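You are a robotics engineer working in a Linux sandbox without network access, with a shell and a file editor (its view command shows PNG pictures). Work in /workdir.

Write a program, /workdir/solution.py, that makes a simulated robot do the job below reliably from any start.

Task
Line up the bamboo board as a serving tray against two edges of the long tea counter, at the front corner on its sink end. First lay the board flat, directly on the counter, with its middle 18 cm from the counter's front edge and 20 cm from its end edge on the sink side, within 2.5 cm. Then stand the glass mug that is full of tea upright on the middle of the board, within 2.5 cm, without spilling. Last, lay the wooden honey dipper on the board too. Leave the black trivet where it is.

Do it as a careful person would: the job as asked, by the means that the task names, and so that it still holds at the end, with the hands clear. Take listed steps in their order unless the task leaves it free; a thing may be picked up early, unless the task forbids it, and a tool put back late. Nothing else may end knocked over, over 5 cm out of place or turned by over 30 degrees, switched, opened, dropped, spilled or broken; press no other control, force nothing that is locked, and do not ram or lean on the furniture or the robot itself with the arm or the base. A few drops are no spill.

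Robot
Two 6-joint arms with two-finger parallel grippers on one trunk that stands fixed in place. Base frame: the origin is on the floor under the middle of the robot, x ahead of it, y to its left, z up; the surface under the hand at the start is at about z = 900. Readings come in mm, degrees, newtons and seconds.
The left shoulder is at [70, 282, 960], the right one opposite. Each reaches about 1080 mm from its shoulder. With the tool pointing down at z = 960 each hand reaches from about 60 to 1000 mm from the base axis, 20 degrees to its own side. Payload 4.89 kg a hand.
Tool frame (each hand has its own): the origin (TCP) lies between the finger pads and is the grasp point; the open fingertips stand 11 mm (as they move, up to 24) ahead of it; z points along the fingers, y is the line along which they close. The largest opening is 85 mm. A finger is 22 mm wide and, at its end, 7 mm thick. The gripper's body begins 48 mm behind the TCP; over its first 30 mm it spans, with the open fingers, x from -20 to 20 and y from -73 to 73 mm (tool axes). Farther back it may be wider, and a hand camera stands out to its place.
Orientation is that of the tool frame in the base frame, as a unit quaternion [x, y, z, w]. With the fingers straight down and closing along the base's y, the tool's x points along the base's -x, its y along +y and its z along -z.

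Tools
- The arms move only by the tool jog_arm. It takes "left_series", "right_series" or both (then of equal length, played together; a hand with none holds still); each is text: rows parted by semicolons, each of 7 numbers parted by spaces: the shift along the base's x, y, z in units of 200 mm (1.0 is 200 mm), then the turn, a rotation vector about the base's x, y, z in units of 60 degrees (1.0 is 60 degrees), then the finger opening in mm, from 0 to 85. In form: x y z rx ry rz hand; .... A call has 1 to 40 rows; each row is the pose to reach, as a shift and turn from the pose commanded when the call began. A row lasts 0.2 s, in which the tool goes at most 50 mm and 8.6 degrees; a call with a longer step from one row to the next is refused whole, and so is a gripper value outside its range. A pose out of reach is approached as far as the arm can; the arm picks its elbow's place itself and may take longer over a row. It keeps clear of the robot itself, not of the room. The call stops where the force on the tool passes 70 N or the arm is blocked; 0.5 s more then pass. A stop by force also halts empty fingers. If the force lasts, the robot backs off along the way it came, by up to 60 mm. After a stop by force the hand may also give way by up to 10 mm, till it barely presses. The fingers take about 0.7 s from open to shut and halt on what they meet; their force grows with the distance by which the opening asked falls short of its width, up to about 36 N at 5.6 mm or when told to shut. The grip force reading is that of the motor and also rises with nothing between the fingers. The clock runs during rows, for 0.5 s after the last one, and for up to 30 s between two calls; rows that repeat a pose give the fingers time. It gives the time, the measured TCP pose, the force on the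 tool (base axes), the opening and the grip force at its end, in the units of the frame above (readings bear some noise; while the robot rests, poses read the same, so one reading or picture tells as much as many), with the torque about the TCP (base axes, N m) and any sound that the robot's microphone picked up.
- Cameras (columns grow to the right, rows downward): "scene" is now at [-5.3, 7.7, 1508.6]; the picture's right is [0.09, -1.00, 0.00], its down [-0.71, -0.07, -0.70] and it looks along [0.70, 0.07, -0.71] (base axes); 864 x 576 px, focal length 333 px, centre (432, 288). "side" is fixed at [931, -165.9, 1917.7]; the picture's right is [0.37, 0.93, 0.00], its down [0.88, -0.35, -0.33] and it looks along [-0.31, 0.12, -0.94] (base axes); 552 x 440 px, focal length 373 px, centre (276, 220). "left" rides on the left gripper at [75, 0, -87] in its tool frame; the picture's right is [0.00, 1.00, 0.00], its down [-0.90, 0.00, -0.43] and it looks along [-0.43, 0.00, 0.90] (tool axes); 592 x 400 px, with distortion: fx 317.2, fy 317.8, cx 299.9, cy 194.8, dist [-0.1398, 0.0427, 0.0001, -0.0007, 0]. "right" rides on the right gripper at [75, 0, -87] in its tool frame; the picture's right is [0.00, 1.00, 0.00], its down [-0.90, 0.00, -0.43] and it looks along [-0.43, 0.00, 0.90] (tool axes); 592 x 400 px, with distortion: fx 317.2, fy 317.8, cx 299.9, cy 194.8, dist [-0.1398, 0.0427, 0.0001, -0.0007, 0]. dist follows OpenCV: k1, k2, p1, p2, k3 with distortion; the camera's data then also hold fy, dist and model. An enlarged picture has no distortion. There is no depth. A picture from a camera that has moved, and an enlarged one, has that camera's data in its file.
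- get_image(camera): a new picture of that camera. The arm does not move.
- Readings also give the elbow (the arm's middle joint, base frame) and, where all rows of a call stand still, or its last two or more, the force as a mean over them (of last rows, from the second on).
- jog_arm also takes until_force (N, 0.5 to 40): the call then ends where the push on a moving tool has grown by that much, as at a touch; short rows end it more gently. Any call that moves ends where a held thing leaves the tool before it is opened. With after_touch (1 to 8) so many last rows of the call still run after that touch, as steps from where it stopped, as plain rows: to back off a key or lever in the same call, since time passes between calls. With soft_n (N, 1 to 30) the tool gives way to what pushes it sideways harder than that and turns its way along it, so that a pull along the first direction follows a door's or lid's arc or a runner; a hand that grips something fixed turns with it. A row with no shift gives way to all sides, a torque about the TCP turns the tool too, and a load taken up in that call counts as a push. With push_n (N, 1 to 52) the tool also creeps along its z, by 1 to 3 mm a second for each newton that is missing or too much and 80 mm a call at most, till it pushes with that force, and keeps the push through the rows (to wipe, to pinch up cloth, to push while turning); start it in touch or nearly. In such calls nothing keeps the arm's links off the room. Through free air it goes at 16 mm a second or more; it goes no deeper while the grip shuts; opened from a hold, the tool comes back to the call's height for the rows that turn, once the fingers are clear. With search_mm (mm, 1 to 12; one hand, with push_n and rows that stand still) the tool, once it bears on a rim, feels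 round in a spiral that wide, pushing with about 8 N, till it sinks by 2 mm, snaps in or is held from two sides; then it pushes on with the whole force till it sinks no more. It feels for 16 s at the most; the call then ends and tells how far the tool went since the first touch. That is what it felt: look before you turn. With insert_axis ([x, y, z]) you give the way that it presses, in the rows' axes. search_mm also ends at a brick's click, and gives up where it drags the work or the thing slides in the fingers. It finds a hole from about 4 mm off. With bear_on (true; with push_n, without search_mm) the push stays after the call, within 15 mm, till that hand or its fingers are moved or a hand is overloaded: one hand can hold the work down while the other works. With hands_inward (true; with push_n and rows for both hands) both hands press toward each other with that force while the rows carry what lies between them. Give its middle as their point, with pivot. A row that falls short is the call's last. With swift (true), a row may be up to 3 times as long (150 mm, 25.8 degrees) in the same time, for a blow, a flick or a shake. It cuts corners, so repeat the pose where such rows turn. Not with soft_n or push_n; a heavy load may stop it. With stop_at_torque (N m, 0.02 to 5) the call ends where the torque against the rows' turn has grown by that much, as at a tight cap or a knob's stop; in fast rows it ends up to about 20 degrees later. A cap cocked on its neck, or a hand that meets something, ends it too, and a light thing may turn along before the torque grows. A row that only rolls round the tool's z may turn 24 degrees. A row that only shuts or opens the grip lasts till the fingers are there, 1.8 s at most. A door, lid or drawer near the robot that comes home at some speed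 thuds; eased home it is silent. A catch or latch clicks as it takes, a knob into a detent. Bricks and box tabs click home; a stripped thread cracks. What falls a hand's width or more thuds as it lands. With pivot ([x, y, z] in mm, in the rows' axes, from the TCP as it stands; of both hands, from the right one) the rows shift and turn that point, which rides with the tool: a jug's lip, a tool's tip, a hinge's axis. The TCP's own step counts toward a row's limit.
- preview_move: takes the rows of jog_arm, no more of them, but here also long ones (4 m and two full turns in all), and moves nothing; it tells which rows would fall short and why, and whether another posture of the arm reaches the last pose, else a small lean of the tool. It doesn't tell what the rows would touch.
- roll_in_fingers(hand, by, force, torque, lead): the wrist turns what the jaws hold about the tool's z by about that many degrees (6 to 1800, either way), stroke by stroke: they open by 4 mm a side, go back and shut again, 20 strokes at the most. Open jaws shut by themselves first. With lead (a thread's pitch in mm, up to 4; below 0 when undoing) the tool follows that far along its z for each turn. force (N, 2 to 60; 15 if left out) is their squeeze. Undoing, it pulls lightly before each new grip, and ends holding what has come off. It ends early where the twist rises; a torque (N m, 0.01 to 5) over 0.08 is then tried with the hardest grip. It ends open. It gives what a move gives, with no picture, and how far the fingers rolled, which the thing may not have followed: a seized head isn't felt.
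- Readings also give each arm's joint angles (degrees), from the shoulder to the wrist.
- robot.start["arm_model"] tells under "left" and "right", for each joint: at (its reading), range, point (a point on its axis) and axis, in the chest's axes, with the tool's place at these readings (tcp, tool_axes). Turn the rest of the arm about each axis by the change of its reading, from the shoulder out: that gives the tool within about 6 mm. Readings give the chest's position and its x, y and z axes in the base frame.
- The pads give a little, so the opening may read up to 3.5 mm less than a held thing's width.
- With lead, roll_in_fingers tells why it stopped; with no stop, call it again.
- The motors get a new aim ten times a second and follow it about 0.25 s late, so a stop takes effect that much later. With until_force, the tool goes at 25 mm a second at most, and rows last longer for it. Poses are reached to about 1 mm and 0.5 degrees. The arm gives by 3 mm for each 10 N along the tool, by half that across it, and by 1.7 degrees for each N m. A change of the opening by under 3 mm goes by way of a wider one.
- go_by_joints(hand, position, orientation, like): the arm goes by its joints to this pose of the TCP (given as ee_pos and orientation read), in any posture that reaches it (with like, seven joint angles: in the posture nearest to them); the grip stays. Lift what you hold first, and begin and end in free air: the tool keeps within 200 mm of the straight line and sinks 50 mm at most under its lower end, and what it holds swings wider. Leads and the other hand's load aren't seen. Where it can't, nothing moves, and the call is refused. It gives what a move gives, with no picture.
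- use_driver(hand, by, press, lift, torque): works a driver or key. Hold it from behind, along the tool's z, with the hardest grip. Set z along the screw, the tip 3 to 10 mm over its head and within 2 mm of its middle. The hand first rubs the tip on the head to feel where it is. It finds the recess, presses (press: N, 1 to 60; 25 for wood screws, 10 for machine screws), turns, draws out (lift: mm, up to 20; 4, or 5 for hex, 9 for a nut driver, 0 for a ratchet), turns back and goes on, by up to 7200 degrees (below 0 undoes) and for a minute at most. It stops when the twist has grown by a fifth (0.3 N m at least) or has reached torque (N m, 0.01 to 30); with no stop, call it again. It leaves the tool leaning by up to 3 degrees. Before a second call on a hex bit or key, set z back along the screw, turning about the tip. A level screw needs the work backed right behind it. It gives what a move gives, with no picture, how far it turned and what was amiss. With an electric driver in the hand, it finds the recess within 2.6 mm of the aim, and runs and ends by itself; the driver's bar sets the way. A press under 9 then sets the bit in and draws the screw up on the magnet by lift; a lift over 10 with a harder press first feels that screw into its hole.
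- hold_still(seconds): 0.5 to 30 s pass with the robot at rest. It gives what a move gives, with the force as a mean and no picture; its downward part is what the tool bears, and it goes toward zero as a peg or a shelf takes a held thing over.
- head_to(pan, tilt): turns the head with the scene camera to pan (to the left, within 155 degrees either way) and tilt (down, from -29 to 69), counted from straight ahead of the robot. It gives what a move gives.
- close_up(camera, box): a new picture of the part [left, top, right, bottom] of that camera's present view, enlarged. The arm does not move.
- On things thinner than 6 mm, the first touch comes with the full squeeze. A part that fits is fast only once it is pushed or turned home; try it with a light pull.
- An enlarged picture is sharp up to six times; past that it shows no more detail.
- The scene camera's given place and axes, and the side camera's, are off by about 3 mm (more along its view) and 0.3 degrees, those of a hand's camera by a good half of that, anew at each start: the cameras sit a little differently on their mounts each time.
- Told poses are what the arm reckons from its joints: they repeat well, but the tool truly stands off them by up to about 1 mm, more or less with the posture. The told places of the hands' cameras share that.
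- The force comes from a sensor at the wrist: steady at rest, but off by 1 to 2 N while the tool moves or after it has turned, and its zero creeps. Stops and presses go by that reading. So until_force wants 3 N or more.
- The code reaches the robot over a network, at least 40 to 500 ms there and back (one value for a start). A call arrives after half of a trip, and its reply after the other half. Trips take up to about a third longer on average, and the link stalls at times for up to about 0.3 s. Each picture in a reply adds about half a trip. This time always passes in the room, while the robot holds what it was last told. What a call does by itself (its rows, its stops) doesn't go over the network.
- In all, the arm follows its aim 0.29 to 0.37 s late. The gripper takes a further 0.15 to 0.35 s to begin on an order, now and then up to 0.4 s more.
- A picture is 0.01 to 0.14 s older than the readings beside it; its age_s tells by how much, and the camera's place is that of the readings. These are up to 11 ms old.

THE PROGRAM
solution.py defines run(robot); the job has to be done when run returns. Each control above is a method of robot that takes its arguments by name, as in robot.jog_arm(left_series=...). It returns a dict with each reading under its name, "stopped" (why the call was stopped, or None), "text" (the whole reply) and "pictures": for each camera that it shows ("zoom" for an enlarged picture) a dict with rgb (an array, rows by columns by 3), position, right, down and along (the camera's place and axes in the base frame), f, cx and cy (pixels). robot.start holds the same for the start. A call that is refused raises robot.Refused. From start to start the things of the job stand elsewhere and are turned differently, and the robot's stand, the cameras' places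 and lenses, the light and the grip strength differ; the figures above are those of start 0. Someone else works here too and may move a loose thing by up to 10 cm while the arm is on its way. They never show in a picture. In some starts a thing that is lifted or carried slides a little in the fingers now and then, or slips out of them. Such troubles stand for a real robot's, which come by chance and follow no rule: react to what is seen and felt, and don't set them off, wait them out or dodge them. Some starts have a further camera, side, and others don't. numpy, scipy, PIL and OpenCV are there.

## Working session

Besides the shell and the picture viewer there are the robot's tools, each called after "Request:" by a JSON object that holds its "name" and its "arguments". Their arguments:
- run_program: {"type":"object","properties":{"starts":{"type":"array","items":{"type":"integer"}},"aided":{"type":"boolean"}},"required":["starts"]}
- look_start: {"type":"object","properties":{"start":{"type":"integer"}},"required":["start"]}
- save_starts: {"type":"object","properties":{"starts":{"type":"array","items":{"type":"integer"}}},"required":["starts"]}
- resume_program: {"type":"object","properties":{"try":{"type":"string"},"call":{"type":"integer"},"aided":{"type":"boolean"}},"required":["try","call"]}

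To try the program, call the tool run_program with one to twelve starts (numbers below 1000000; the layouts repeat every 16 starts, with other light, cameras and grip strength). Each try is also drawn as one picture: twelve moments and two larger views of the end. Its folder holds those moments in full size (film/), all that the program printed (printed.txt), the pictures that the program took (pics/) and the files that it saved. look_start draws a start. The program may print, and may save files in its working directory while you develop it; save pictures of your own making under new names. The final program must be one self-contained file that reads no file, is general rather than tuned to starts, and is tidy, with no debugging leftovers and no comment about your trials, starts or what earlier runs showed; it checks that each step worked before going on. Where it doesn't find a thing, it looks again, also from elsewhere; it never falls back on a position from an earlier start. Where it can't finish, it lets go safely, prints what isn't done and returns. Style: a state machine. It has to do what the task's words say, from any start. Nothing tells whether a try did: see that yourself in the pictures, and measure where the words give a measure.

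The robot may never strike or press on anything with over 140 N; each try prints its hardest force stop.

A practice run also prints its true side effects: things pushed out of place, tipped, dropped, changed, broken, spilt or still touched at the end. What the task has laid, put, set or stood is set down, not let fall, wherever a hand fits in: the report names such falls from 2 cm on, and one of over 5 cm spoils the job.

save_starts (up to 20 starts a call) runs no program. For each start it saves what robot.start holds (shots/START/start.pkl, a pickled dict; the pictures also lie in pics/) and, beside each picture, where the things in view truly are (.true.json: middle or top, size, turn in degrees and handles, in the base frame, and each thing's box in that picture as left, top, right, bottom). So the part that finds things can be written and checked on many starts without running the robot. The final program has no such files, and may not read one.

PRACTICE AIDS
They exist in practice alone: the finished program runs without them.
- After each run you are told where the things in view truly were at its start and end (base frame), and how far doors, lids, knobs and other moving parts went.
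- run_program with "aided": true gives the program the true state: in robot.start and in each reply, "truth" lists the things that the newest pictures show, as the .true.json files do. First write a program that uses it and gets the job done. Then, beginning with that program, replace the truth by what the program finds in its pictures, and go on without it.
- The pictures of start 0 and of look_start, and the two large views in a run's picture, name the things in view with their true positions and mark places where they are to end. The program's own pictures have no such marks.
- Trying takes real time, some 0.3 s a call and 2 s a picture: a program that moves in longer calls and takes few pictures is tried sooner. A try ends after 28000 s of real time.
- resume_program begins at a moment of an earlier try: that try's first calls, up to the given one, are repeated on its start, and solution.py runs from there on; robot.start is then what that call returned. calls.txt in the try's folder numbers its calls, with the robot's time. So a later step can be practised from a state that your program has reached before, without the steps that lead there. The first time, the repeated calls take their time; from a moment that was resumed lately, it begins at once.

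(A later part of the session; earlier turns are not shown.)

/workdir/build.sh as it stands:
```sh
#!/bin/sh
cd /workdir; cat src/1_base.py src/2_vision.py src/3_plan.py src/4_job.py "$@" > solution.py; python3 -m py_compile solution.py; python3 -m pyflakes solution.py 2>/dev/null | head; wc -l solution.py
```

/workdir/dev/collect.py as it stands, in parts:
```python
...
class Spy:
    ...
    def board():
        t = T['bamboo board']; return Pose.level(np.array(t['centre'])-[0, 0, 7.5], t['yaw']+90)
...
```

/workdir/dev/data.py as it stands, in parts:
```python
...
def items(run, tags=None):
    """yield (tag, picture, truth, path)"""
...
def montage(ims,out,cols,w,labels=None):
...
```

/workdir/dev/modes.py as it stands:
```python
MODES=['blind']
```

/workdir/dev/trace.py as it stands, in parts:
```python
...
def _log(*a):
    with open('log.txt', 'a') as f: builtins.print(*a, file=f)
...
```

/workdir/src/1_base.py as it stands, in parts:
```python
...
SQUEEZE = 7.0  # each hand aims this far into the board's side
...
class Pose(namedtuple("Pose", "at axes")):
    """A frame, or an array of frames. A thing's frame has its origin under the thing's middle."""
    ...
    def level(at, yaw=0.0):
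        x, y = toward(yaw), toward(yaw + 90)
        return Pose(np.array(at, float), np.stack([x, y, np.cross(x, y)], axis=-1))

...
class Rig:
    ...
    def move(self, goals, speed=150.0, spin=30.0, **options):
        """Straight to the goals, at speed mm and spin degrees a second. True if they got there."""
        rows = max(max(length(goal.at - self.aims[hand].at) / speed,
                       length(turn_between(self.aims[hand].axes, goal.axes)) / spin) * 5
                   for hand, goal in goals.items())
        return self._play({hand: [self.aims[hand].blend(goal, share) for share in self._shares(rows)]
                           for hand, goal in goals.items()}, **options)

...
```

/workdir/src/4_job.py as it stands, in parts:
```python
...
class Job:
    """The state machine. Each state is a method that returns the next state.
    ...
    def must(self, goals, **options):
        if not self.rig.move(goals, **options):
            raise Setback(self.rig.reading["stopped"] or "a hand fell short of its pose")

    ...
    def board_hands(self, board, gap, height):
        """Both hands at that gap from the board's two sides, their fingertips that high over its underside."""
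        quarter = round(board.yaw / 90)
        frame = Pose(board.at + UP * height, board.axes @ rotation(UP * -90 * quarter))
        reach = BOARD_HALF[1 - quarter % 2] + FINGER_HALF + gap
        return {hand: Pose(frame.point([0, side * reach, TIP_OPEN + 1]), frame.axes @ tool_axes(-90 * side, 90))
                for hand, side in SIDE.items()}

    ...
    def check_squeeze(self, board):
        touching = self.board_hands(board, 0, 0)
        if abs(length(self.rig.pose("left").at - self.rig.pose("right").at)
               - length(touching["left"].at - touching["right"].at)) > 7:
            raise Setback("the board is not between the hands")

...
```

```bash
cd /workdir; grep -E "fit_corner|fit_board" runs/015_start64/log.txt | sed -n 3,10p; for r in runs/015_*; do awk '/^[A-Z_]+ call/{s=$1} (s~/(GRIP|LAY)_DIPPER/ && /plan_dip|PRINT|T [0-9]+ /)' $r/log.txt | sed -E 's/ +T [0-9]+ (honey dipper)//; s/\.0//g; s/held \[[^]]*\]//; s/,//g' | tr -s ' ' | cut -c1-48 | head -3 | tr '\n' '|'; echo; done; cat >> dev/inject.py <<'E'
if 'board' in MODES:
    _lay = Job.lay_board; _done = []
    def _lay2(self):
        if not _done:
            _done.append(1)
            dy = {560: 130, 610: 175, 660: 100}[round((self.board.at[0] - 10) / 50) * 50 + 10]
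            for d in (0, dy):
                self.board = Pose.level([self.board.at[0], self.board.at[1] - d, self.goal.at[2] + 40], self.board.yaw)
                self.must(self.board_hands(self.board, -SQUEEZE, 0), speed=60, sprung=True)
            _log('PRINT INJECT board drop', dy)
            self.rig.move(self.board_hands(self.board, 2, 0), sprung=True)
            self.board = Pose.level([*self.goal.at[:2], self.goal.at[2] + 40], self.board.yaw)
            self.must(self.board_hands(self.board, -SQUEEZE, 0), speed=90, sprung=True)
            self.check_squeeze(self.board)
        return _lay(self)
    Job.lay_board = _lay2
E
echo "MODES=['board']" > dev/modes.py; ./build.sh dev/trace.py dev/modes.py dev/inject.py
```

```text
   fit_corner [ 454.  -397.   899.6] y-0.3 t0.0 s0.32
   fit_board [612.  251.  916.3] y180.0 t0.6 s0.65
   fit_board [611.  250.4 916.8] y179.9 t0.8 s0.79
   fit_board [608.5 251.4 918.4] y-179.9 t0.1 s0.49
   fit_board [611.8 256.4 923.2] y-180.0 t0.0 s0.60
   fit_board [613.7 256.9 922.1] y-179.7 t0.0 s0.57
   fit_board [ 640.7 -197.1  897.3] y179.4 t0.5 s0.86
   fit_board [ 641.3 -197.8  897.2] y179.6 t0.1 s0.84
 plan_dipper cost 227 left lean 40 y27.8 t0| [956 111 908] 24 59| [957 111 934] 24 59|
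 plan_dipper cost 86 left lean 10 y2.4 t0| [802 116 937] 2 4| [677 -179 939] -105 4|
 plan_dipper cost 149 left lean 0 y-94.8 t0| [885 185 909] -95 18| [887 186 936] -95 17|
 plan_dipper cost 133 left lean 20 y40.5 t0| [976 228 937] 40 6| [856 24 937] -25 6|
 plan_dipper cost 226 left lean 40 y27.6 t0| [955 112 909] 27 31| [956 111 935] 27 31|
 plan_dipper cost 226 left lean 40 y28.2 t0| [955 115 909] 29 29| [955 114 936] 29 29|
1446 solution.py
```

Request:
{"name": "run_program", "arguments": {"starts": [82,83,88,89,90], "aided": true}}

```text
start 82: the program ran to its end; ended at 573 s after 239 calls; force stops 0; side effects: none; picture: runs/016_start82/film.png
truly, at the start (base frame, mm): bamboo board middle [560.0, 250.0, 925.0], turned -90.0 degrees; tea counter top [780.0, 550.0, 900.0], turned -90.0 degrees; glass mug middle [905.0, -317.0, 961.0], turned 131.0 degrees; bamboo board top [560.0, 250.0, 933.0], turned -93.0 degrees; honey dipper middle [675.0, 38.0, 908.0], turned -2.0 degrees; tea cupboard drawer middle [642.0, -75.0, 779.0], slid to 0.0 (shut 0.0, open 475.0)
truly, at the end (base frame, mm): bamboo board middle [583.0, -196.0, 907.0], turned -90.0 degrees; tea counter top [780.0, 550.0, 900.0], turned -90.0 degrees; glass mug middle [577.0, -197.0, 976.0], turned -137.0 degrees; bamboo board top [583.0, -196.0, 915.0], turned -93.0 degrees; honey dipper middle [860.0, 165.0, 908.0], turned 3.0 degrees; tea strainer middle [500.0, 750.0, 924.0], turned -90.0 degrees
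truly, parts that move: tea cupboard drawer slides from 0 (shut) to 475 (open) mm: 0 at the start, 0 to 0 on the way, 0 at the end; top drawer unit drawer slides from 0 (shut) to 475 (open) mm: 0 at the start, 0 to 0 on the way, 0 at the end; second drawer unit drawer slides from 0 (shut) to 475 (open) mm: 0 at the start, 0 to 0 on the way, 0 at the end; dial turns from 0 (shut) to 355 (open) degrees: 0 at the start, 0 to 0 on the way, 0 at the end; tap spout turns from 0 (shut) to 60 (open) degrees: 0 at the start, 0 to 0 on the way, 0 at the end
LAY_BOARD: the board is not between the hands
GRIP_BOARD: stopped in row 3 (right hand): the force on the tool changed by as much as was asked; the commanded pose now lies on the row's line, as far along as the tool got
GRIP_BOARD: stopped in row 3 (right hand): the force on the tool changed by as much as was asked; the commanded pose now lies on the row's line, as far along as the tool got
GRIP_BOARD: stopped in row 3 (right hand): the force on the tool changed by as much as was asked; the commanded pose now lies on the row's line, as far along as the tool got
GRIP_BOARD: stopped in row 3 (right hand): the force on the tool changed by as much as was asked; the commanded pose now lies on the row's line, as far along as the tool got
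GRIP_BOARD: stopped in row 3 (right hand): the force on the tool changed by as much as was asked; the commanded pose now lies on the row's line, as far along as the tool got
GRIP_DIPPER: there is no clear way to move the dipper
GRIP_DIPPER: there is no clear way to move the dipper
GRIP_DIPPER: there is no clear way to move the dipper
GRIP_DIPPER: there is no clear way to move the dipper
GRIP_DIPPER: there is no clear way to move the dipper
GRIP_DIPPER: there is no clear way to move the dipper
GRIP_DIPPER: there is no clear way to move the dipper
GRIP_DIPPER: there is no clear way to move the dipper
GRIP_DIPPER: there is no clear way to move the dipper
GRIP_DIPPER: there is no clear way to move the dipper
Not done: laying the honey dipper on the board

start 83: the program ran to its end; ended at 270 s after 106 calls; force stops 0; side effects: none; picture: runs/016_start83/film.png
truly, at the start (base frame, mm): bamboo board middle [560.0, 250.0, 925.0], turned -90.0 degrees; tea counter top [780.0, 550.0, 900.0], turned -90.0 degrees; glass mug middle [856.0, -82.0, 961.0], turned 170.0 degrees; bamboo board top [560.0, 250.0, 933.0], turned -93.0 degrees; honey dipper middle [902.0, 188.0, 908.0], turned -84.0 degrees
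truly, at the end (base frame, mm): bamboo board middle [582.0, -197.0, 907.0], turned -90.0 degrees; tea counter top [780.0, 550.0, 900.0], turned -90.0 degrees; glass mug middle [577.0, -202.0, 976.0], turned -137.0 degrees; bamboo board top [582.0, -197.0, 915.0], turned -93.0 degrees; honey dipper middle [679.0, -176.0, 923.0], turned -104.0 degrees; tea strainer middle [500.0, 750.0, 924.0], turned -90.0 degrees
truly, parts that move: tea cupboard drawer slides from 0 (shut) to 475 (open) mm: 0 at the start, 0 to 0 on the way, 0 at the end; top drawer unit drawer slides from 0 (shut) to 475 (open) mm: 0 at the start, 0 to 0 on the way, 0 at the end; second drawer unit drawer slides from 0 (shut) to 475 (open) mm: 0 at the start, 0 to 0 on the way, 0 at the end; dial turns from 0 (shut) to 355 (open) degrees: 0 at the start, 0 to 0 on the way, 0 at the end
LAY_BOARD: the board is not between the hands

start 88: the program ran to its end; ended at 291 s after 107 calls; force stops 0; side effects: none; picture: runs/016_start88/film.png
truly, at the start (base frame, mm): bamboo board middle [610.0, 250.0, 925.0], turned -90.0 degrees; tea counter top [830.0, 550.0, 900.0], turned -90.0 degrees; glass mug middle [897.0, -42.0, 961.0], turned -126.0 degrees; bamboo board top [610.0, 250.0, 933.0], turned -93.0 degrees; honey dipper middle [755.0, 24.0, 908.0], turned -178.0 degrees
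truly, at the end (base frame, mm): bamboo board middle [630.0, -199.0, 907.0], turned -90.0 degrees; tea counter top [830.0, 550.0, 900.0], turned -90.0 degrees; glass mug middle [629.0, -202.0, 976.0], turned -100.0 degrees; bamboo board top [630.0, -199.0, 915.0], turned -93.0 degrees; honey dipper middle [725.0, -217.0, 923.0], turned 105.0 degrees; tea strainer middle [550.0, 750.0, 924.0], turned -90.0 degrees
truly, parts that move: tea cupboard drawer slides from 0 (shut) to 475 (open) mm: 0 at the start, 0 to 0 on the way, 0 at the end; top drawer unit drawer slides from 0 (shut) to 475 (open) mm: 0 at the start, 0 to 0 on the way, 0 at the end; second drawer unit drawer slides from 0 (shut) to 475 (open) mm: 0 at the start, 0 to 0 on the way, 0 at the end; dial turns from 0 (shut) to 355 (open) degrees: 0 at the start, 0 to 0 on the way, 0 at the end
LAY_BOARD: the board is not between the hands

start 89: the program ran to its end; ended at 265 s after 109 calls; force stops 0; side effects: none; picture: runs/016_start89/film.png
truly, at the start (base frame, mm): bamboo board middle [610.0, 250.0, 925.0], turned -90.0 degrees; tea counter top [830.0, 550.0, 900.0], turned -90.0 degrees; glass mug middle [891.0, -320.0, 961.0], turned 56.0 degrees; bamboo board top [610.0, 250.0, 933.0], turned -93.0 degrees; honey dipper middle [913.0, 5.0, 908.0], turned 130.0 degrees; tea cupboard drawer middle [692.0, -75.0, 779.0], slid to 0.0 (shut 0.0, open 475.0)
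truly, at the end (base frame, mm): bamboo board middle [630.0, -199.0, 907.0], turned -90.0 degrees; tea counter top [830.0, 550.0, 900.0], turned -90.0 degrees; glass mug middle [630.0, -189.0, 976.0], turned 113.0 degrees; bamboo board top [630.0, -199.0, 915.0], turned -93.0 degrees; honey dipper middle [735.0, -181.0, 923.0], turned 90.0 degrees; tea strainer middle [550.0, 750.0, 924.0], turned -90.0 degrees
truly, parts that move: tea cupboard drawer slides from 0 (shut) to 475 (open) mm: 0 at the start, 0 to 0 on the way, 0 at the end; top drawer unit drawer slides from 0 (shut) to 475 (open) mm: 0 at the start, 0 to 0 on the way, 0 at the end; second drawer unit drawer slides from 0 (shut) to 475 (open) mm: 0 at the start, 0 to 0 on the way, 0 at the end; dial turns from 0 (shut) to 355 (open) degrees: 0 at the start, 0 to 0 on the way, 0 at the end; tap spout turns from 0 (shut) to 60 (open) degrees: 0 at the start, 0 to 0 on the way, 0 at the end
LAY_BOARD: the board is not between the hands

start 90: the program ran to its end; ended at 392 s after 133 calls; force stops 0; side effects: none; picture: runs/016_start90/film.png
truly, at the start (base frame, mm): bamboo board middle [660.0, 250.0, 925.0], turned -90.0 degrees; tea counter top [880.0, 550.0, 900.0], turned -90.0 degrees; glass mug middle [1063.0, -349.0, 961.0], turned -73.0 degrees; bamboo board top [660.0, 250.0, 933.0], turned -93.0 degrees; honey dipper middle [894.0, 6.0, 908.0], turned 161.0 degrees
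truly, at the end (base frame, mm): bamboo board middle [681.0, -199.0, 907.0], turned -90.0 degrees; tea counter top [880.0, 550.0, 900.0], turned -90.0 degrees; glass mug middle [687.0, -197.0, 976.0], turned 14.0 degrees; bamboo board top [681.0, -199.0, 915.0], turned -93.0 degrees; honey dipper middle [607.0, -130.0, 923.0], turned -180.0 degrees; tea strainer middle [600.0, 750.0, 924.0], turned -90.0 degrees
truly, parts that move: tea cupboard drawer slides from 0 (shut) to 475 (open) mm: 0 at the start, 0 to 0 on the way, 0 at the end; top drawer unit drawer slides from 0 (shut) to 475 (open) mm: 0 at the start, 0 to 0 on the way, 0 at the end; second drawer unit drawer slides from 0 (shut) to 475 (open) mm: 0 at the start, 0 to 0 on the way, 0 at the end; dial turns from 0 (shut) to 355 (open) degrees: 0 at the start, 0 to 0 on the way, 0 at the end; tap spout turns from 0 (shut) to 60 (open) degrees: 0 at the start, 0 to 0 on the way, 0 at the end
LAY_BOARD: the board is not between the hands
GRIP_BOARD: stopped in row 3 (right hand): the force on the tool changed by as much as was asked; the commanded pose now lies on the row's line, as far along as the tool got
GRIP_MUG: the mug is not where it was seen
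```

```bash
cd /workdir; for s in 82 90; do sed -n '/INJECT board/,$p' runs/016_start$s/log.txt | sed -E 's/ op 85\.[0-9]//g' | cut -c1-135 | head -24; echo; done; grep -E "T [0-9]+ (honey d|trivet)" runs/016_start82/log.txt; python3 - <<'E'
import sys; sys.path.insert(0,'dev')
from data import *
I=list(items('runs/016_start82'))
L=[p['rgb'] for t,p,_,_ in I if t=='grip_board'][4:7]+[p['rgb'] for t,p,_,_ in I if t=='find_dipper'][:3]
montage(L,'pics/a.png',3,520)
E
```

```text
PRINT INJECT board drop 130
      m 24 l [558.3 241.7 951. ] f [-0.3 -0.4  0.2] r [555.8  -3.6 951. ] f [ 0.5  0.3 -0.7] 
      T 24 bamboo board [559.0, 115.0, 920.0] -91.0 6
      T 24 honey dipper [849.0, 141.0, 909.0] -41.0 142
      m 25 l [581.2 -82.  950.9] f [ 0.8 -0.2  0. ] r [ 579.4 -309.9  951. ] f [ 0.4 -1.1 -0.3] 
      T 25 honey dipper [860.0, 165.0, 908.0] 3.0 58
PRINT LAY_BOARD: the board is not between the hands
RECOVER call 25 t 58.2
      m 26 l [581.  -82.1 910.9] f [-0.5 -0.2  2.4] r [ 579.1 -309.7  910.5] f [-0.5  0.4  1.2] 
      m 27 l [581.8 -60.2 912.2] f [-0.2 -0.3  0.1] r [ 578.6 -331.6  912.5] f [-0.8  1.  -0.9] 
FIND_BOARD call 28 t 66.6
   fit_board [ 521.2 -135.3  897.8] y-0.3 t1.9 s0.02
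   spot_board [560.5 119.  917.3] y0.0 t0.0 s0.87
   fit_board [557.9 113.8 914.1] y-1.1 t6.4 s0.84
GRIP_BOARD call 35 t 83.2
   fit_board [557.  115.2 912.3] y-1.5 t6.0 s0.41
      m 39 l [560.3 249.1 967. ] f [-0.6  0.2  0.1] r [553.4 -21.  938.4] f [-0.9  1.5 -0.1] 
   fit_board [561.8 116.  906.6] y-1.2 t6.0 s0.72
      m 41 l [560.1 249.1 938.6] f [-0.1 -0.2  0.6] r [553.4 -21.1 911.3] f [-0.2  0.   0.7] STOP stopped in row 3 (right hand): the fo
PRINT GRIP_BOARD: stopped in row 3 (right hand): the force on the tool changed by as much as was asked; the commanded pose now lies on 
RECOVER call 41 t 97.6
FIND_BOARD call 42 t 100.4
   fit_board [557.8 113.5 914.1] y-1.0 t6.2 s0.85
GRIP_BOARD call 45 t 107.7

PRINT INJECT board drop 100
      m 24 l [658.4 273.7 951.1] f [ 0.3 -0.3 -0.6] r [660.   28.6 950.5] f [ 0.   0.3 -0.2] 
      T 24 bamboo board [660.0, 147.0, 923.0] -91.0 8
      m 25 l [678.2 -85.1 950.8] f [ 0.   0.7 -0.6] r [ 680.  -313.2  950.7] f [0.4 0.3 0. ] 
      T 25 bamboo board [662.0, 116.0, 920.0] -89.0 7
PRINT LAY_BOARD: the board is not between the hands
RECOVER call 25 t 68.7
      m 26 l [678.1 -85.1 910.1] f [ 0.2 -0.7  1.2] r [ 680.3 -313.   910.1] f [ 0.3 -0.5  1.1] 
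      m 27 l [678.  -63.6 912.4] f [-0.3 -0.9 -0.1] r [ 679.5 -334.8  911.6] f [-0.4 -0.1  0. ] 
FIND_BOARD call 28 t 78.2
   fit_board [ 588.6 -268.2  904.8] y-82.9 t2.3 s0.02
   spot_board [657.7 120.7 917. ] y0.2 t0.0 s0.87
   fit_board [662.2 120.7 909.3] y0.5 t6.3 s0.77
GRIP_BOARD call 35 t 98.8
   fit_board [662.2 118.1 909.2] y1.3 t6.5 s0.46
      m 39 l [659.2 251.7 969. ] f [ 0.3 -0.6  0.2] r [665.6 -18.1 938.7] f [ 0.5 -0.5 -0.2] 
   fit_board [662.5 119.9 905.4] y0.5 t6.5 s0.67
      m 41 l [659.  251.8 941.6] f [ 0.1  0.  -0.5] r [665.6 -18.3 911. ] f [0.2 0.6 0.6] STOP stopped in row 3 (right hand): the force
PRINT GRIP_BOARD: stopped in row 3 (right hand): the force on the tool changed by as much as was asked; the commanded pose now lies on 
RECOVER call 41 t 116.8
FIND_BOARD call 42 t 119.9
   fit_board [662.5 120.3 909.5] y0.5 t6.4 s0.76
GRIP_BOARD call 45 t 129.6
   fit_board [661.9 118.1 909.5] y1.3 t6.4 s0.46

      T 24 honey dipper [849.0, 141.0, 909.0] -41.0 142
      T 25 honey dipper [860.0, 165.0, 908.0] 3.0 58
```

View /workdir/pics/a.png

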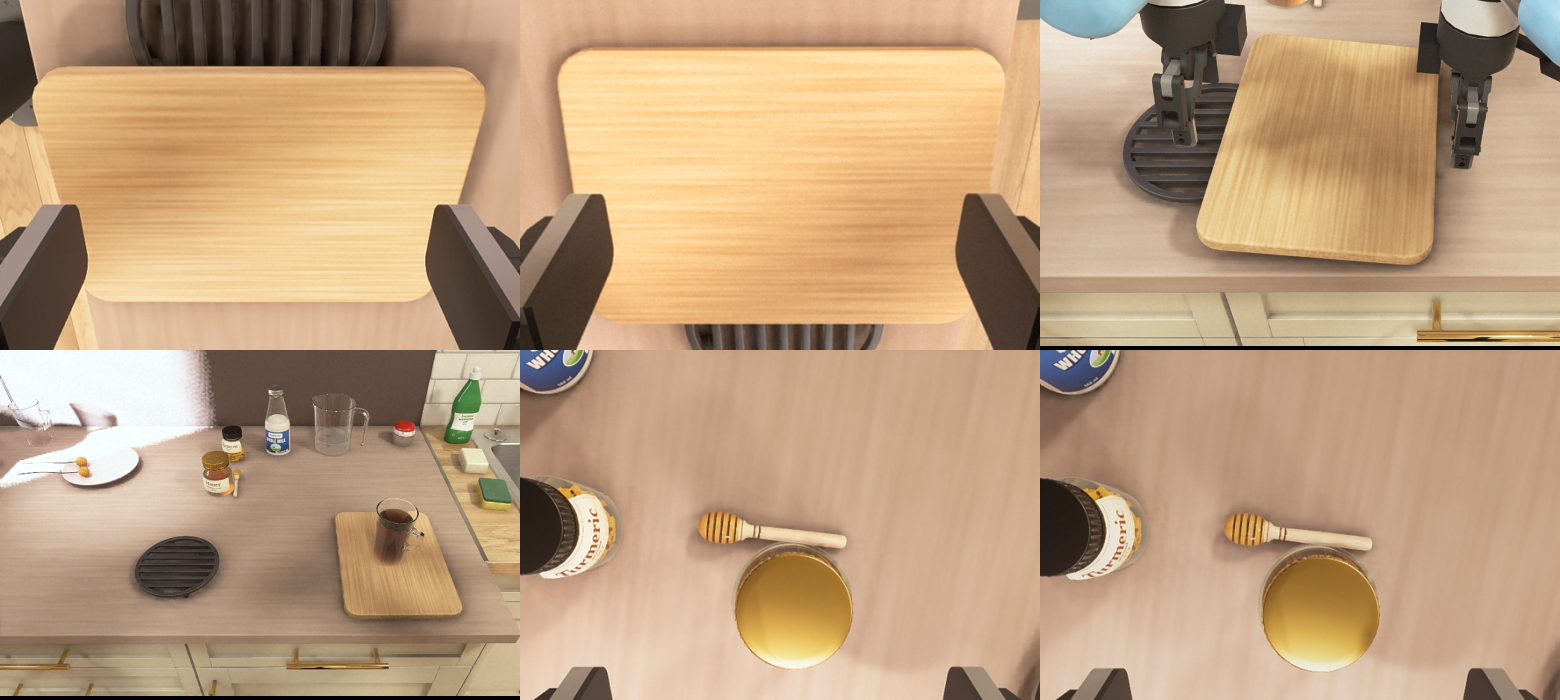

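```bash
cd /workdir && cat build.sh && wc -l src/*.py && cat src/4_job.py
```

```text
#!/bin/sh
cd /workdir; cat src/1_base.py src/2_vision.py src/3_plan.py src/4_job.py "$@" > solution.py; python3 -m py_compile solution.py; python3 -m pyflakes solution.py 2>/dev/null | head; wc -l solution.py
  352 src/1_base.py
  317 src/2_vision.py
  202 src/3_plan.py
  468 src/4_job.py
 1339 total
# ---------------------------------------------------------------- the job

class State(Enum):
    SURVEY = auto()
    FIND_BOARD = auto()
    GRIP_BOARD = auto()
    LAY_BOARD = auto()
    FIND_MUG = auto()
    GRIP_MUG = auto()
    STAND_MUG = auto()
    FIND_DIPPER = auto()
    GRIP_DIPPER = auto()
    LAY_DIPPER = auto()
    RECOVER = auto()
    FINISH = auto()
    END = auto()


STEPS = {"board": "laying the bamboo board at the counter's corner",
         "mug": "standing the mug of tea on the middle of the board",
         "dipper": "laying the honey dipper on the board"}


class Job:
    """The state machine. Each state is a method that returns the next state.

    The FIND states form a chain: each passes on to the next if its thing is in place, else to its GRIP state.
    The job is finished when the whole chain has been passed without handling anything.
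    """

    MAX_VISITS = {State.GRIP_BOARD: 8, State.GRIP_MUG: 10, State.GRIP_DIPPER: 10, State.RECOVER: 18}

    def __init__(self, robot):
        self.robot, self.rig = robot, Rig(robot)
        self.corner = self.goal = self.board_start = None
        self.board = self.mug = self.dipper = None
        self.overview = self.plan = self.doubted = None
        self.set_down = None
        self.way_back = []
        self.in_place = set()

    def run(self):
        state, visits = State.SURVEY, Counter()
        while state is not State.END:
            visits[state] += 1
            if visits[state] > self.MAX_VISITS.get(state, np.inf):
                state = State.FINISH
            try:
                state = getattr(self, state.name.lower())()
            except (Setback, self.robot.Refused) as trouble:
                print(f"{state.name}: {trouble}")
                state = State.END if state is State.FINISH else State.RECOVER

    def recover(self):
        self.withdraw()
        return State.FIND_BOARD if self.goal else State.SURVEY

    def finish(self):
        for thing, step in STEPS.items():
            print("Done:" if thing in self.in_place else "Not done:", step)
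        self.withdraw()
        self.park(*HANDS)
        return State.END

    # Moving and looking.

    def must(self, goals, **options):
        if not self.rig.move(goals, **options):
            raise Setback(self.rig.reading["stopped"] or "a hand fell short of its pose")

    def aloft(self, hand, pose):
        """The pose, raised above everything on the counter."""
        height = (self.corner.at[2] if self.corner else NOMINAL_HEIGHT) + TRAVEL_HEIGHT
        return self.rig.arms[hand].drawn_in(pose.shifted(UP * max(height - pose.at[2], 0)))

    def carried(self):
        """Where the thing in the hand is, if it has not shifted in the fingers."""
        return self.plan.held.carried(self.plan.grasp, self.rig.pose(self.plan.hand))

    def touch_down(self):
        """Lower the hand until it bears on something. A touch that comes early has to be felt twice."""
        hand = self.plan.hand
        for _ in range(2):
            depth = self.carried().at[2] - self.corner.at[2] + 8
            self.rig.move({hand: self.rig.aims[hand].shifted(-depth * UP)}, speed=8, until_force=4)
            foot = self.carried().at
            if foot[2] < self.surface(foot)[2] + 6:
                break

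    def surface(self, point):
        """The place under the point, on the counter or on the board."""
        return resting(np.array([*point[:2], self.corner.at[2]]), self.board)

    def withdraw(self):
        """Set down what is held, back out and raise the hands."""
        set_down, self.set_down = self.set_down, None
        if set_down:
            self.way_back = []
            set_down()
        while self.way_back:
            self.rig.move(self.way_back.pop(), speed=70)
        raised = {hand: self.aloft(hand, aim) for hand, aim in self.rig.aims.items()}
        low = {hand: pose for hand, pose in raised.items() if pose.at[2] > self.rig.aims[hand].at[2] + 5}
        if low:
            self.must(low)
        self.rig.grip(HANDS, OPEN)

    def park(self, *hands):
        self.rig.travel({hand: Pose(PARKING * [1, SIDE[hand], 1], tool_axes(0, 90)) for hand in hands})

    def bring(self, hand, pose):
        self.park(*(other for other in HANDS if other != hand))
        self.rig.travel({hand: pose})

    def aim_camera(self, hand, target, offset):
        self.bring(hand, self.rig.arms[hand].viewpoint(target, target + offset))

    @staticmethod
    def nearer_hand(point):
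        return "left" if point[1] > 50 else "right"

    def look_down(self, target, height, radius):
        """A close-up from above of that much round the target."""
        hand = self.nearer_hand(target)
        self.aim_camera(hand, target, UP * height)
        return self.rig.look(hand, target + radius * toward(np.arange(0, 360, 30)))

    def look_over(self):
        """The head's view of the counter, with the arms out of the way."""
        self.park(*HANDS)
        zone = list(product((0, COUNTER_DEPTH), (20, WORK_LENGTH - 100), (0, 60)))
        self.overview = self.rig.look("scene", self.corner.point(zone))
        return self.overview

    def leads(self, last, spot):
        """Where to look for a thing: where it was last, then where the head spots it, then where the hands do."""
        if last:
            yield last
        yield from (sighting.pose for sighting in spot(self.look_over()))
        for x, y in product((450, 250), (150, 500, 850)):
            target = self.corner.point([x, y, 0])
            hand = self.nearer_hand(target)
            self.aim_camera(hand, target, self.corner.axes @ [-0.6 * x, 0.4 * (500 - y), 380])
            yield from (sighting.pose for sighting in spot(self.rig.look(hand)))

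    def find(self, thing, spot, measure):
        """The thing's pose, as measured from right above it."""
        self.in_place.discard(thing)
        for guess in self.leads(getattr(self, thing), spot):
            for _ in range(3):
                found = measure(guess)
                if not found:
                    break
                if found.apart(guess) < 30:
                    return found
                guess = found
        raise Setback(f"the {thing} is nowhere to be seen")

    def places(self, cell):
        grid = lattice(np.arange(20, COUNTER_DEPTH - 60, cell), np.arange(20, WORK_LENGTH, cell))
        return resting(self.corner.point(grid), self.board)

    def map_around(self, target):
        """The terrain round the target, which the nearer hand is looking down on."""
        hand = self.nearer_hand(target)
        views = [self.rig.look(hand)]
        self.aim_camera(hand, target, np.array([-60, 150 * SIDE[hand], 370]))
        views += [self.rig.look(hand), self.overview or self.look_over()]
        terrain = Terrain(self.corner, self.board, views)
        terrain.cap(board_margin(self.board_start, terrain.places) > -10, TRIVET_HEIGHT)
        return terrain

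    def disturb(self):
        """Something is about to be handled, so what has been seen no longer counts."""
        self.overview = None
        self.in_place.clear()

    def insist(self, still_there, thing, pose):
        """Break off if the thing seems to have moved, unless a new look from above has already belied that."""
        if not still_there and not (self.doubted and self.doubted.apart(pose) < 4):
            self.doubted = pose
            raise Setback(f"the {thing} is not where it was seen")

    # The counter.

    def survey(self):
        self.park(*HANDS)
        for pan in (0, -25, 25):
            rough = spot_corner(self.rig.turn_head(pan), [550, -350, NOMINAL_HEIGHT])
            if rough.score > 0.35:
                break
        else:
            raise Setback("the counter's corner is nowhere to be seen")
        self.aim_camera("right", rough.pose.point([110, 130, 0]), np.array([40, 40, 400]))
        view = self.rig.look("right")
        height = self.feel_counter(view, rough.pose)
        guess = Pose.level([*rough.pose.at[:2], height], rough.pose.yaw)
        fine = fit_corner(view, guess, 36, 1.5, np.arange(-1.5, 1.6, 0.5), FREE_END)
        if fine.score < 0.14:
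            raise Setback("the counter's corner does not show from above")
        self.corner = fine.pose
        self.goal = Pose(self.corner.point([FROM_FRONT, FROM_END, 0]), self.corner.axes)
        return State.FIND_BOARD

    def feel_counter(self, view, corner):
        """The counter's height, by a light touch on the barest place near the corner."""
        places = corner.point(lattice(np.arange(20, 340, 5), np.arange(20, 380, 5)))
        bare = np.pad(view.sample(places, clutter_mask(view, places)) < 0.5, 1)
        place = places[summit(ndimage.distance_transform_edt(bare)[1:-1, 1:-1])]
        touch = Pose(place + UP * TIP_OPEN, tool_axes(0, 90))
        self.bring("right", self.aloft("right", touch))
        self.must({"right": touch.shifted(25 * UP)})
        if self.rig.move({"right": touch.shifted(-30 * UP)}, speed=10, until_force=4):
            raise Setback("the fingers did not meet the counter")
        height = self.rig.pose("right").at[2] - TIP_OPEN
        self.withdraw()
        return height

    # The board. It is carried between the open fingers of both hands.

    def settled(self, board):
        """The measured pose, put down on what it must be resting on."""
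        if board.tilt > 2.5:
            return board.shifted(UP * (self.corner.at[2] - board.point(BOARD_EDGE)[:, 2].min()))
        raised = board.at[2] - self.corner.at[2] > TRIVET_HEIGHT / 2
        return Pose.level([*board.at[:2], self.corner.at[2] + raised * TRIVET_HEIGHT], board.yaw)

    def board_is_laid(self):
        board, goal = self.board, self.goal
        square, flat = abs(wrap(board.yaw - goal.yaw, 90)) < 4, board.at[2] < goal.at[2] + 2
        return square and flat and board.apart(goal) < BOARD_TOLERANCE

    def board_hands(self, board, gap, height):
        """Both hands at that gap from the board's two sides, their fingertips that high over its underside."""
        quarter = round(board.yaw / 90)
        frame = Pose(board.at + UP * height, board.axes @ rotation(UP * -90 * quarter))
        reach = BOARD_HALF[1 - quarter % 2] + FINGER_HALF + gap
        return {hand: Pose(frame.point([0, side * reach, TIP_OPEN + 1]), frame.axes @ tool_axes(-90 * side, 90))
                for hand, side in SIDE.items()}

    def board_seen_at(self, board):
        """Whether the head sees the board there."""
        seen = fit_board([self.rig.look("scene", board.point(1.5 * BOARD_EDGE))], board, level=True)
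        return seen.score > 0.35 and seen.pose.apart(board) < 22 and abs(wrap(seen.pose.yaw - board.yaw, 180)) < 5

    def check_squeeze(self, board):
        touching = self.board_hands(board, 0, 0)
        if abs(length(self.rig.pose("left").at - self.rig.pose("right").at)
               - length(touching["left"].at - touching["right"].at)) > 7:
            raise Setback("the board is not between the hands")

    def find_board(self):
        def measure(guess):
            seen = fit_board([self.look_down(guess.at, 400, 200)], guess, level=False)
            return self.settled(seen.pose) if seen.score > 0.45 else None

        self.board = self.find("board", lambda view: spot_board(view, self.corner), measure)
        self.board_start = self.board_start or self.board
        if not self.board_is_laid():
            return State.GRIP_BOARD
        self.in_place.add("board")
        return State.FIND_MUG

    def grip_board(self):
        self.rig.travel(self.board_hands(Pose.level(self.board.at, self.board.yaw), 15, TRAVEL_HEIGHT - 15))
        views = [self.rig.look(hand, self.board.point(1.15 * BOARD_EDGE)) for hand in HANDS]
        seen = fit_board(views, self.board, level=False)
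        if seen.score < 0.28:
            raise Setback("the board is not where it was seen")
        board = self.board = self.settled(seen.pose)
        if self.board_is_laid():
            self.in_place.add("board")
            return State.FIND_MUG
        self.disturb()
        for height, force in ((30, {}), (0, {"until_force": 6})):
            self.must(self.board_hands(board, 15, height), **force)
            self.insist(self.board_seen_at(board), "board", board)
        self.set_down = self.set_board_down
        self.must(self.board_hands(board, -SQUEEZE, 0), speed=20, sprung=True)
        self.check_squeeze(board)
        return State.LAY_BOARD

    def lay_board(self):
        yaw = self.board.yaw + wrap(self.goal.yaw - self.board.yaw, 90)
        height = self.goal.at[2] + 40
        pace = 25 if self.mug else 90  # the mug may be on it by now
        for at, turned, speed in ((self.board.at, self.board.yaw, 30), (self.goal.at, yaw, pace)):
            self.board = Pose.level([*at[:2], height], turned)
            self.must(self.board_hands(self.board, -SQUEEZE, 0), speed=speed, sprung=True)
            self.check_squeeze(self.board)
        self.withdraw()
        return State.FIND_BOARD

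    def set_board_down(self):
        middle = (self.rig.pose("left").at + self.rig.pose("right").at) / 2
        self.board = Pose.level([*middle[:2], self.goal.at[2]], self.board.yaw)
        self.rig.move(self.board_hands(self.board, -SQUEEZE, -1), speed=15, sprung=True, until_force=10)
        height = min(self.rig.pose(hand).at[2] for hand in HANDS) - TIP_OPEN - self.goal.at[2]
        self.way_back = [self.board_hands(self.board, 15, height + 1)]

    # The mug.

    def find_mug(self):
        def spot(view):
            places = self.places(6)
            tones = view.sample(places).reshape(-1, 3)
            return spot_mug(view, places, np.nanmedian(tones, axis=0))

        def measure(guess):
            guess = Pose.level(self.surface(guess.at))
            seen = fit_mug_top(self.look_down(guess.at + 100 * UP, 250, 90), guess)
            return seen.pose if seen.score > 0.45 else None

        self.mug = self.find("mug", spot, measure)
        if self.mug.shifted(self.mug.axes @ MUG_MIDDLE).apart(self.board) > MUG_TOLERANCE:
            return State.GRIP_MUG
        self.in_place.add("mug")
        return State.FIND_DIPPER

    def grip_mug(self):
        mug, rig = self.mug, self.rig
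        terrain = self.map_around(mug.at)
        terrain.cap(from_stick(mug, terrain.places, 0, 15) < 75, 0)
        sight = bearing(self.board.at - rig.lenses["scene"].eye)
        plan = self.plan = plan_mug(terrain, rig.arms, mug, self.board.at, sight)
        self.disturb()
        hand = plan.hand
        self.bring(hand, self.aloft(hand, plan.ready))
        self.insist(self.mug_seen_at(mug, 16), "mug", mug)
        self.must({hand: plan.ready}, speed=100)
        self.insist(self.mug_seen_at(mug, 8), "mug", mug)
        self.way_back = [{hand: plan.ready}]
        self.must({hand: plan.grasp}, until_force=5)
        rig.grip([hand], 0.0)
        if abs(rig.opening(hand) - MUG_GRIP) > 4:
            rig.grip([hand], OPEN)
            raise Setback("the fingers did not close on the mug")
        self.set_down = self.set_mug_down
        return State.STAND_MUG

    def mug_seen_at(self, mug, slack):
        """Whether the hand that is to grip the mug sees it there. Its clear walls make it seem farther off."""
        seen = fit_mug_side(self.rig.look(self.plan.hand), mug)
        ahead, aside, _ = self.plan.held.local(seen.pose.at)
        return seen.score > 0.4 and -12 < ahead < 14 + 2 * slack and abs(aside) < slack

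    def holding_mug(self):
        return self.rig.opening(self.plan.hand) > MUG_GRIP - 12

    def stand_mug(self):
        rig, hand = self.rig, self.plan.hand
        lifted, *onward = self.plan.route
        width = rig.opening(hand)
        self.must({hand: lifted}, speed=30)
        for _ in range(8):
            if not self.holding_mug():
                raise Setback("the mug slipped out of the fingers")
            if not onward:
                self.withdraw()
                return State.FIND_MUG
            if rig.opening(hand) > width + 1.2:
                # The glass widens upward, so it has sunk. It can be let go anywhere but on the board's edge.
                foot = self.carried().at
                if not -RIM_RADIUS < board_margin(self.board, foot) < RIM_RADIUS / 2:
                    raise Setback("the mug sank in the fingers")
                rise = UP * (foot[2] - self.board.at[2] - BOARD_THICKNESS)
                onward = [pose.shifted(rise) for pose in onward]
                self.must({hand: rig.aims[hand].shifted(rise)}, speed=20)
                width = rig.opening(hand)
            if rig.move({hand: onward[0]}, speed=25, spin=12, until_force=3.5):
                onward.pop(0)
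            else:
                rig.rest(1.0)
        raise Setback("the mug is held up on its way")

    def right_mug(self):
        """Undo any swing of the mug between the pads, so that it will stand flat where it was to stand."""
        rig, hand = self.rig, self.plan.hand
        upright, first = self.carried(), rig.pose(hand)
        for _ in range(3):
            view = rig.look("scene", upright.point(list(product((-75, 75), (-75, 75), (-25, 130)))))
            pose = rig.pose(hand)
            seen = fit_held_mug(view, upright.shifted(pose.at - first.at), pose)
            if seen.score < 0.35 or seen.pose.tilt < 2.4:
                break
            rig.move({hand: rig.aims[hand].carried(seen.pose, upright.shifted(3 * UP))}, speed=15, spin=5)

    def set_mug_down(self):
        rig, hand = self.rig, self.plan.hand
        if self.holding_mug():
            if rig.pose(hand).apart(self.plan.route[-1]) < 20:
                self.right_mug()
            self.touch_down()
            by_rim = rig.opening(hand) > 2 * RIM_RADIUS - 2.5
            rig.grip([hand], OPEN)
            if not by_rim:
                self.way_back = [{hand: rig.aims[hand].shifted(-MUG_STANDOFF * toward(self.carried().yaw))}]
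        self.mug = self.carried()

    # The dipper.

    def find_dipper(self):
        def measure(guess):
            under = np.array([*guess.at[:2], self.corner.at[2]])
            places = resting(under + lattice(*[np.arange(-160, 161, 4)] * 2), self.board)
            sightings = spot_dipper(self.look_down(under, 350, 130), places)
            return next((seen.pose for seen in sightings if seen.score > 0.5), None)

        self.dipper = self.find("dipper", lambda view: spot_dipper(view, self.places(4)), measure)
        if board_margin(self.board, self.dipper.point(DIPPER_SPHERES[0])).min() < 14:
            return State.GRIP_DIPPER
        self.in_place.add("dipper")
        return State.FINISH if self.in_place == set(STEPS) else State.FIND_BOARD

    def grip_dipper(self):
        dipper, rig = self.dipper, self.rig
        terrain = self.map_around(dipper.at)
        away = from_stick(dipper, terrain.places, -DIPPER_HALF, DIPPER_HALF)
        terrain.cap((away < 16) | (away < 32) & (terrain.heights <= 60), 0)
        glass, handle = (from_stick(self.mug, terrain.places, 0, end) for end in (0, HANDLE_END[0]))
        terrain.heights[(glass < RIM_RADIUS + 5) | (handle < 12)] = BOARD_THICKNESS + MUG_HEIGHT + 5
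        plan = self.plan = plan_dipper(terrain, rig.arms, dipper, *dipper_berths(self.board, self.mug))
        hand = plan.hand
        self.disturb()
        self.bring(hand, self.aloft(hand, plan.ready))
        rig.grip([hand], DIPPER_OPENING)
        self.must({hand: plan.ready}, speed=100)
        seen = fit_stem(rig.look(hand), dipper)
        self.insist(seen.score > 0.2, "dipper", dipper)
        grasp = plan.grasp.shifted((seen.score > 0.2) * (seen.pose.at - dipper.at))
        self.way_back = [{hand: plan.ready}]
        if rig.move({hand: grasp.shifted(10 * UP)}, until_force=5):
            self.touch_down()
        if rig.pose(hand).at[2] > grasp.at[2] + TRIVET_HEIGHT + 4:
            raise Setback("the hand met something on its way to the dipper")
        rig.move({hand: rig.aims[hand].shifted(2.5 * UP)})
        rig.grip([hand], 0.0)
        self.set_down = self.set_dipper_down
        self.check_pinch()
        return State.LAY_DIPPER

    def pinching(self):
        return STEM_RADIUS < self.rig.opening(self.plan.hand) < 2 * HEAD_RADIUS + 2

    def check_pinch(self):
        if not self.pinching():
            raise Setback("the dipper is not between the fingers")

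    def lay_dipper(self):
        for pose in self.plan.route:
            self.must({self.plan.hand: pose}, speed=70)
            self.check_pinch()
        self.withdraw()
        return State.FIND_BOARD

    def set_dipper_down(self):
        rig, hand = self.rig, self.plan.hand
        self.dipper = self.carried()
        if self.pinching():
            self.touch_down()
            rig.move({hand: rig.aims[hand].shifted(1.5 * UP)})
        rig.grip([hand], DIPPER_OPENING - 4)
        aim = rig.aims[hand]
        self.way_back = [{hand: aim.shifted(20 * UP - 30 * aim.axes[:, 2])}]


def run(robot):
    Job(robot).run()
```

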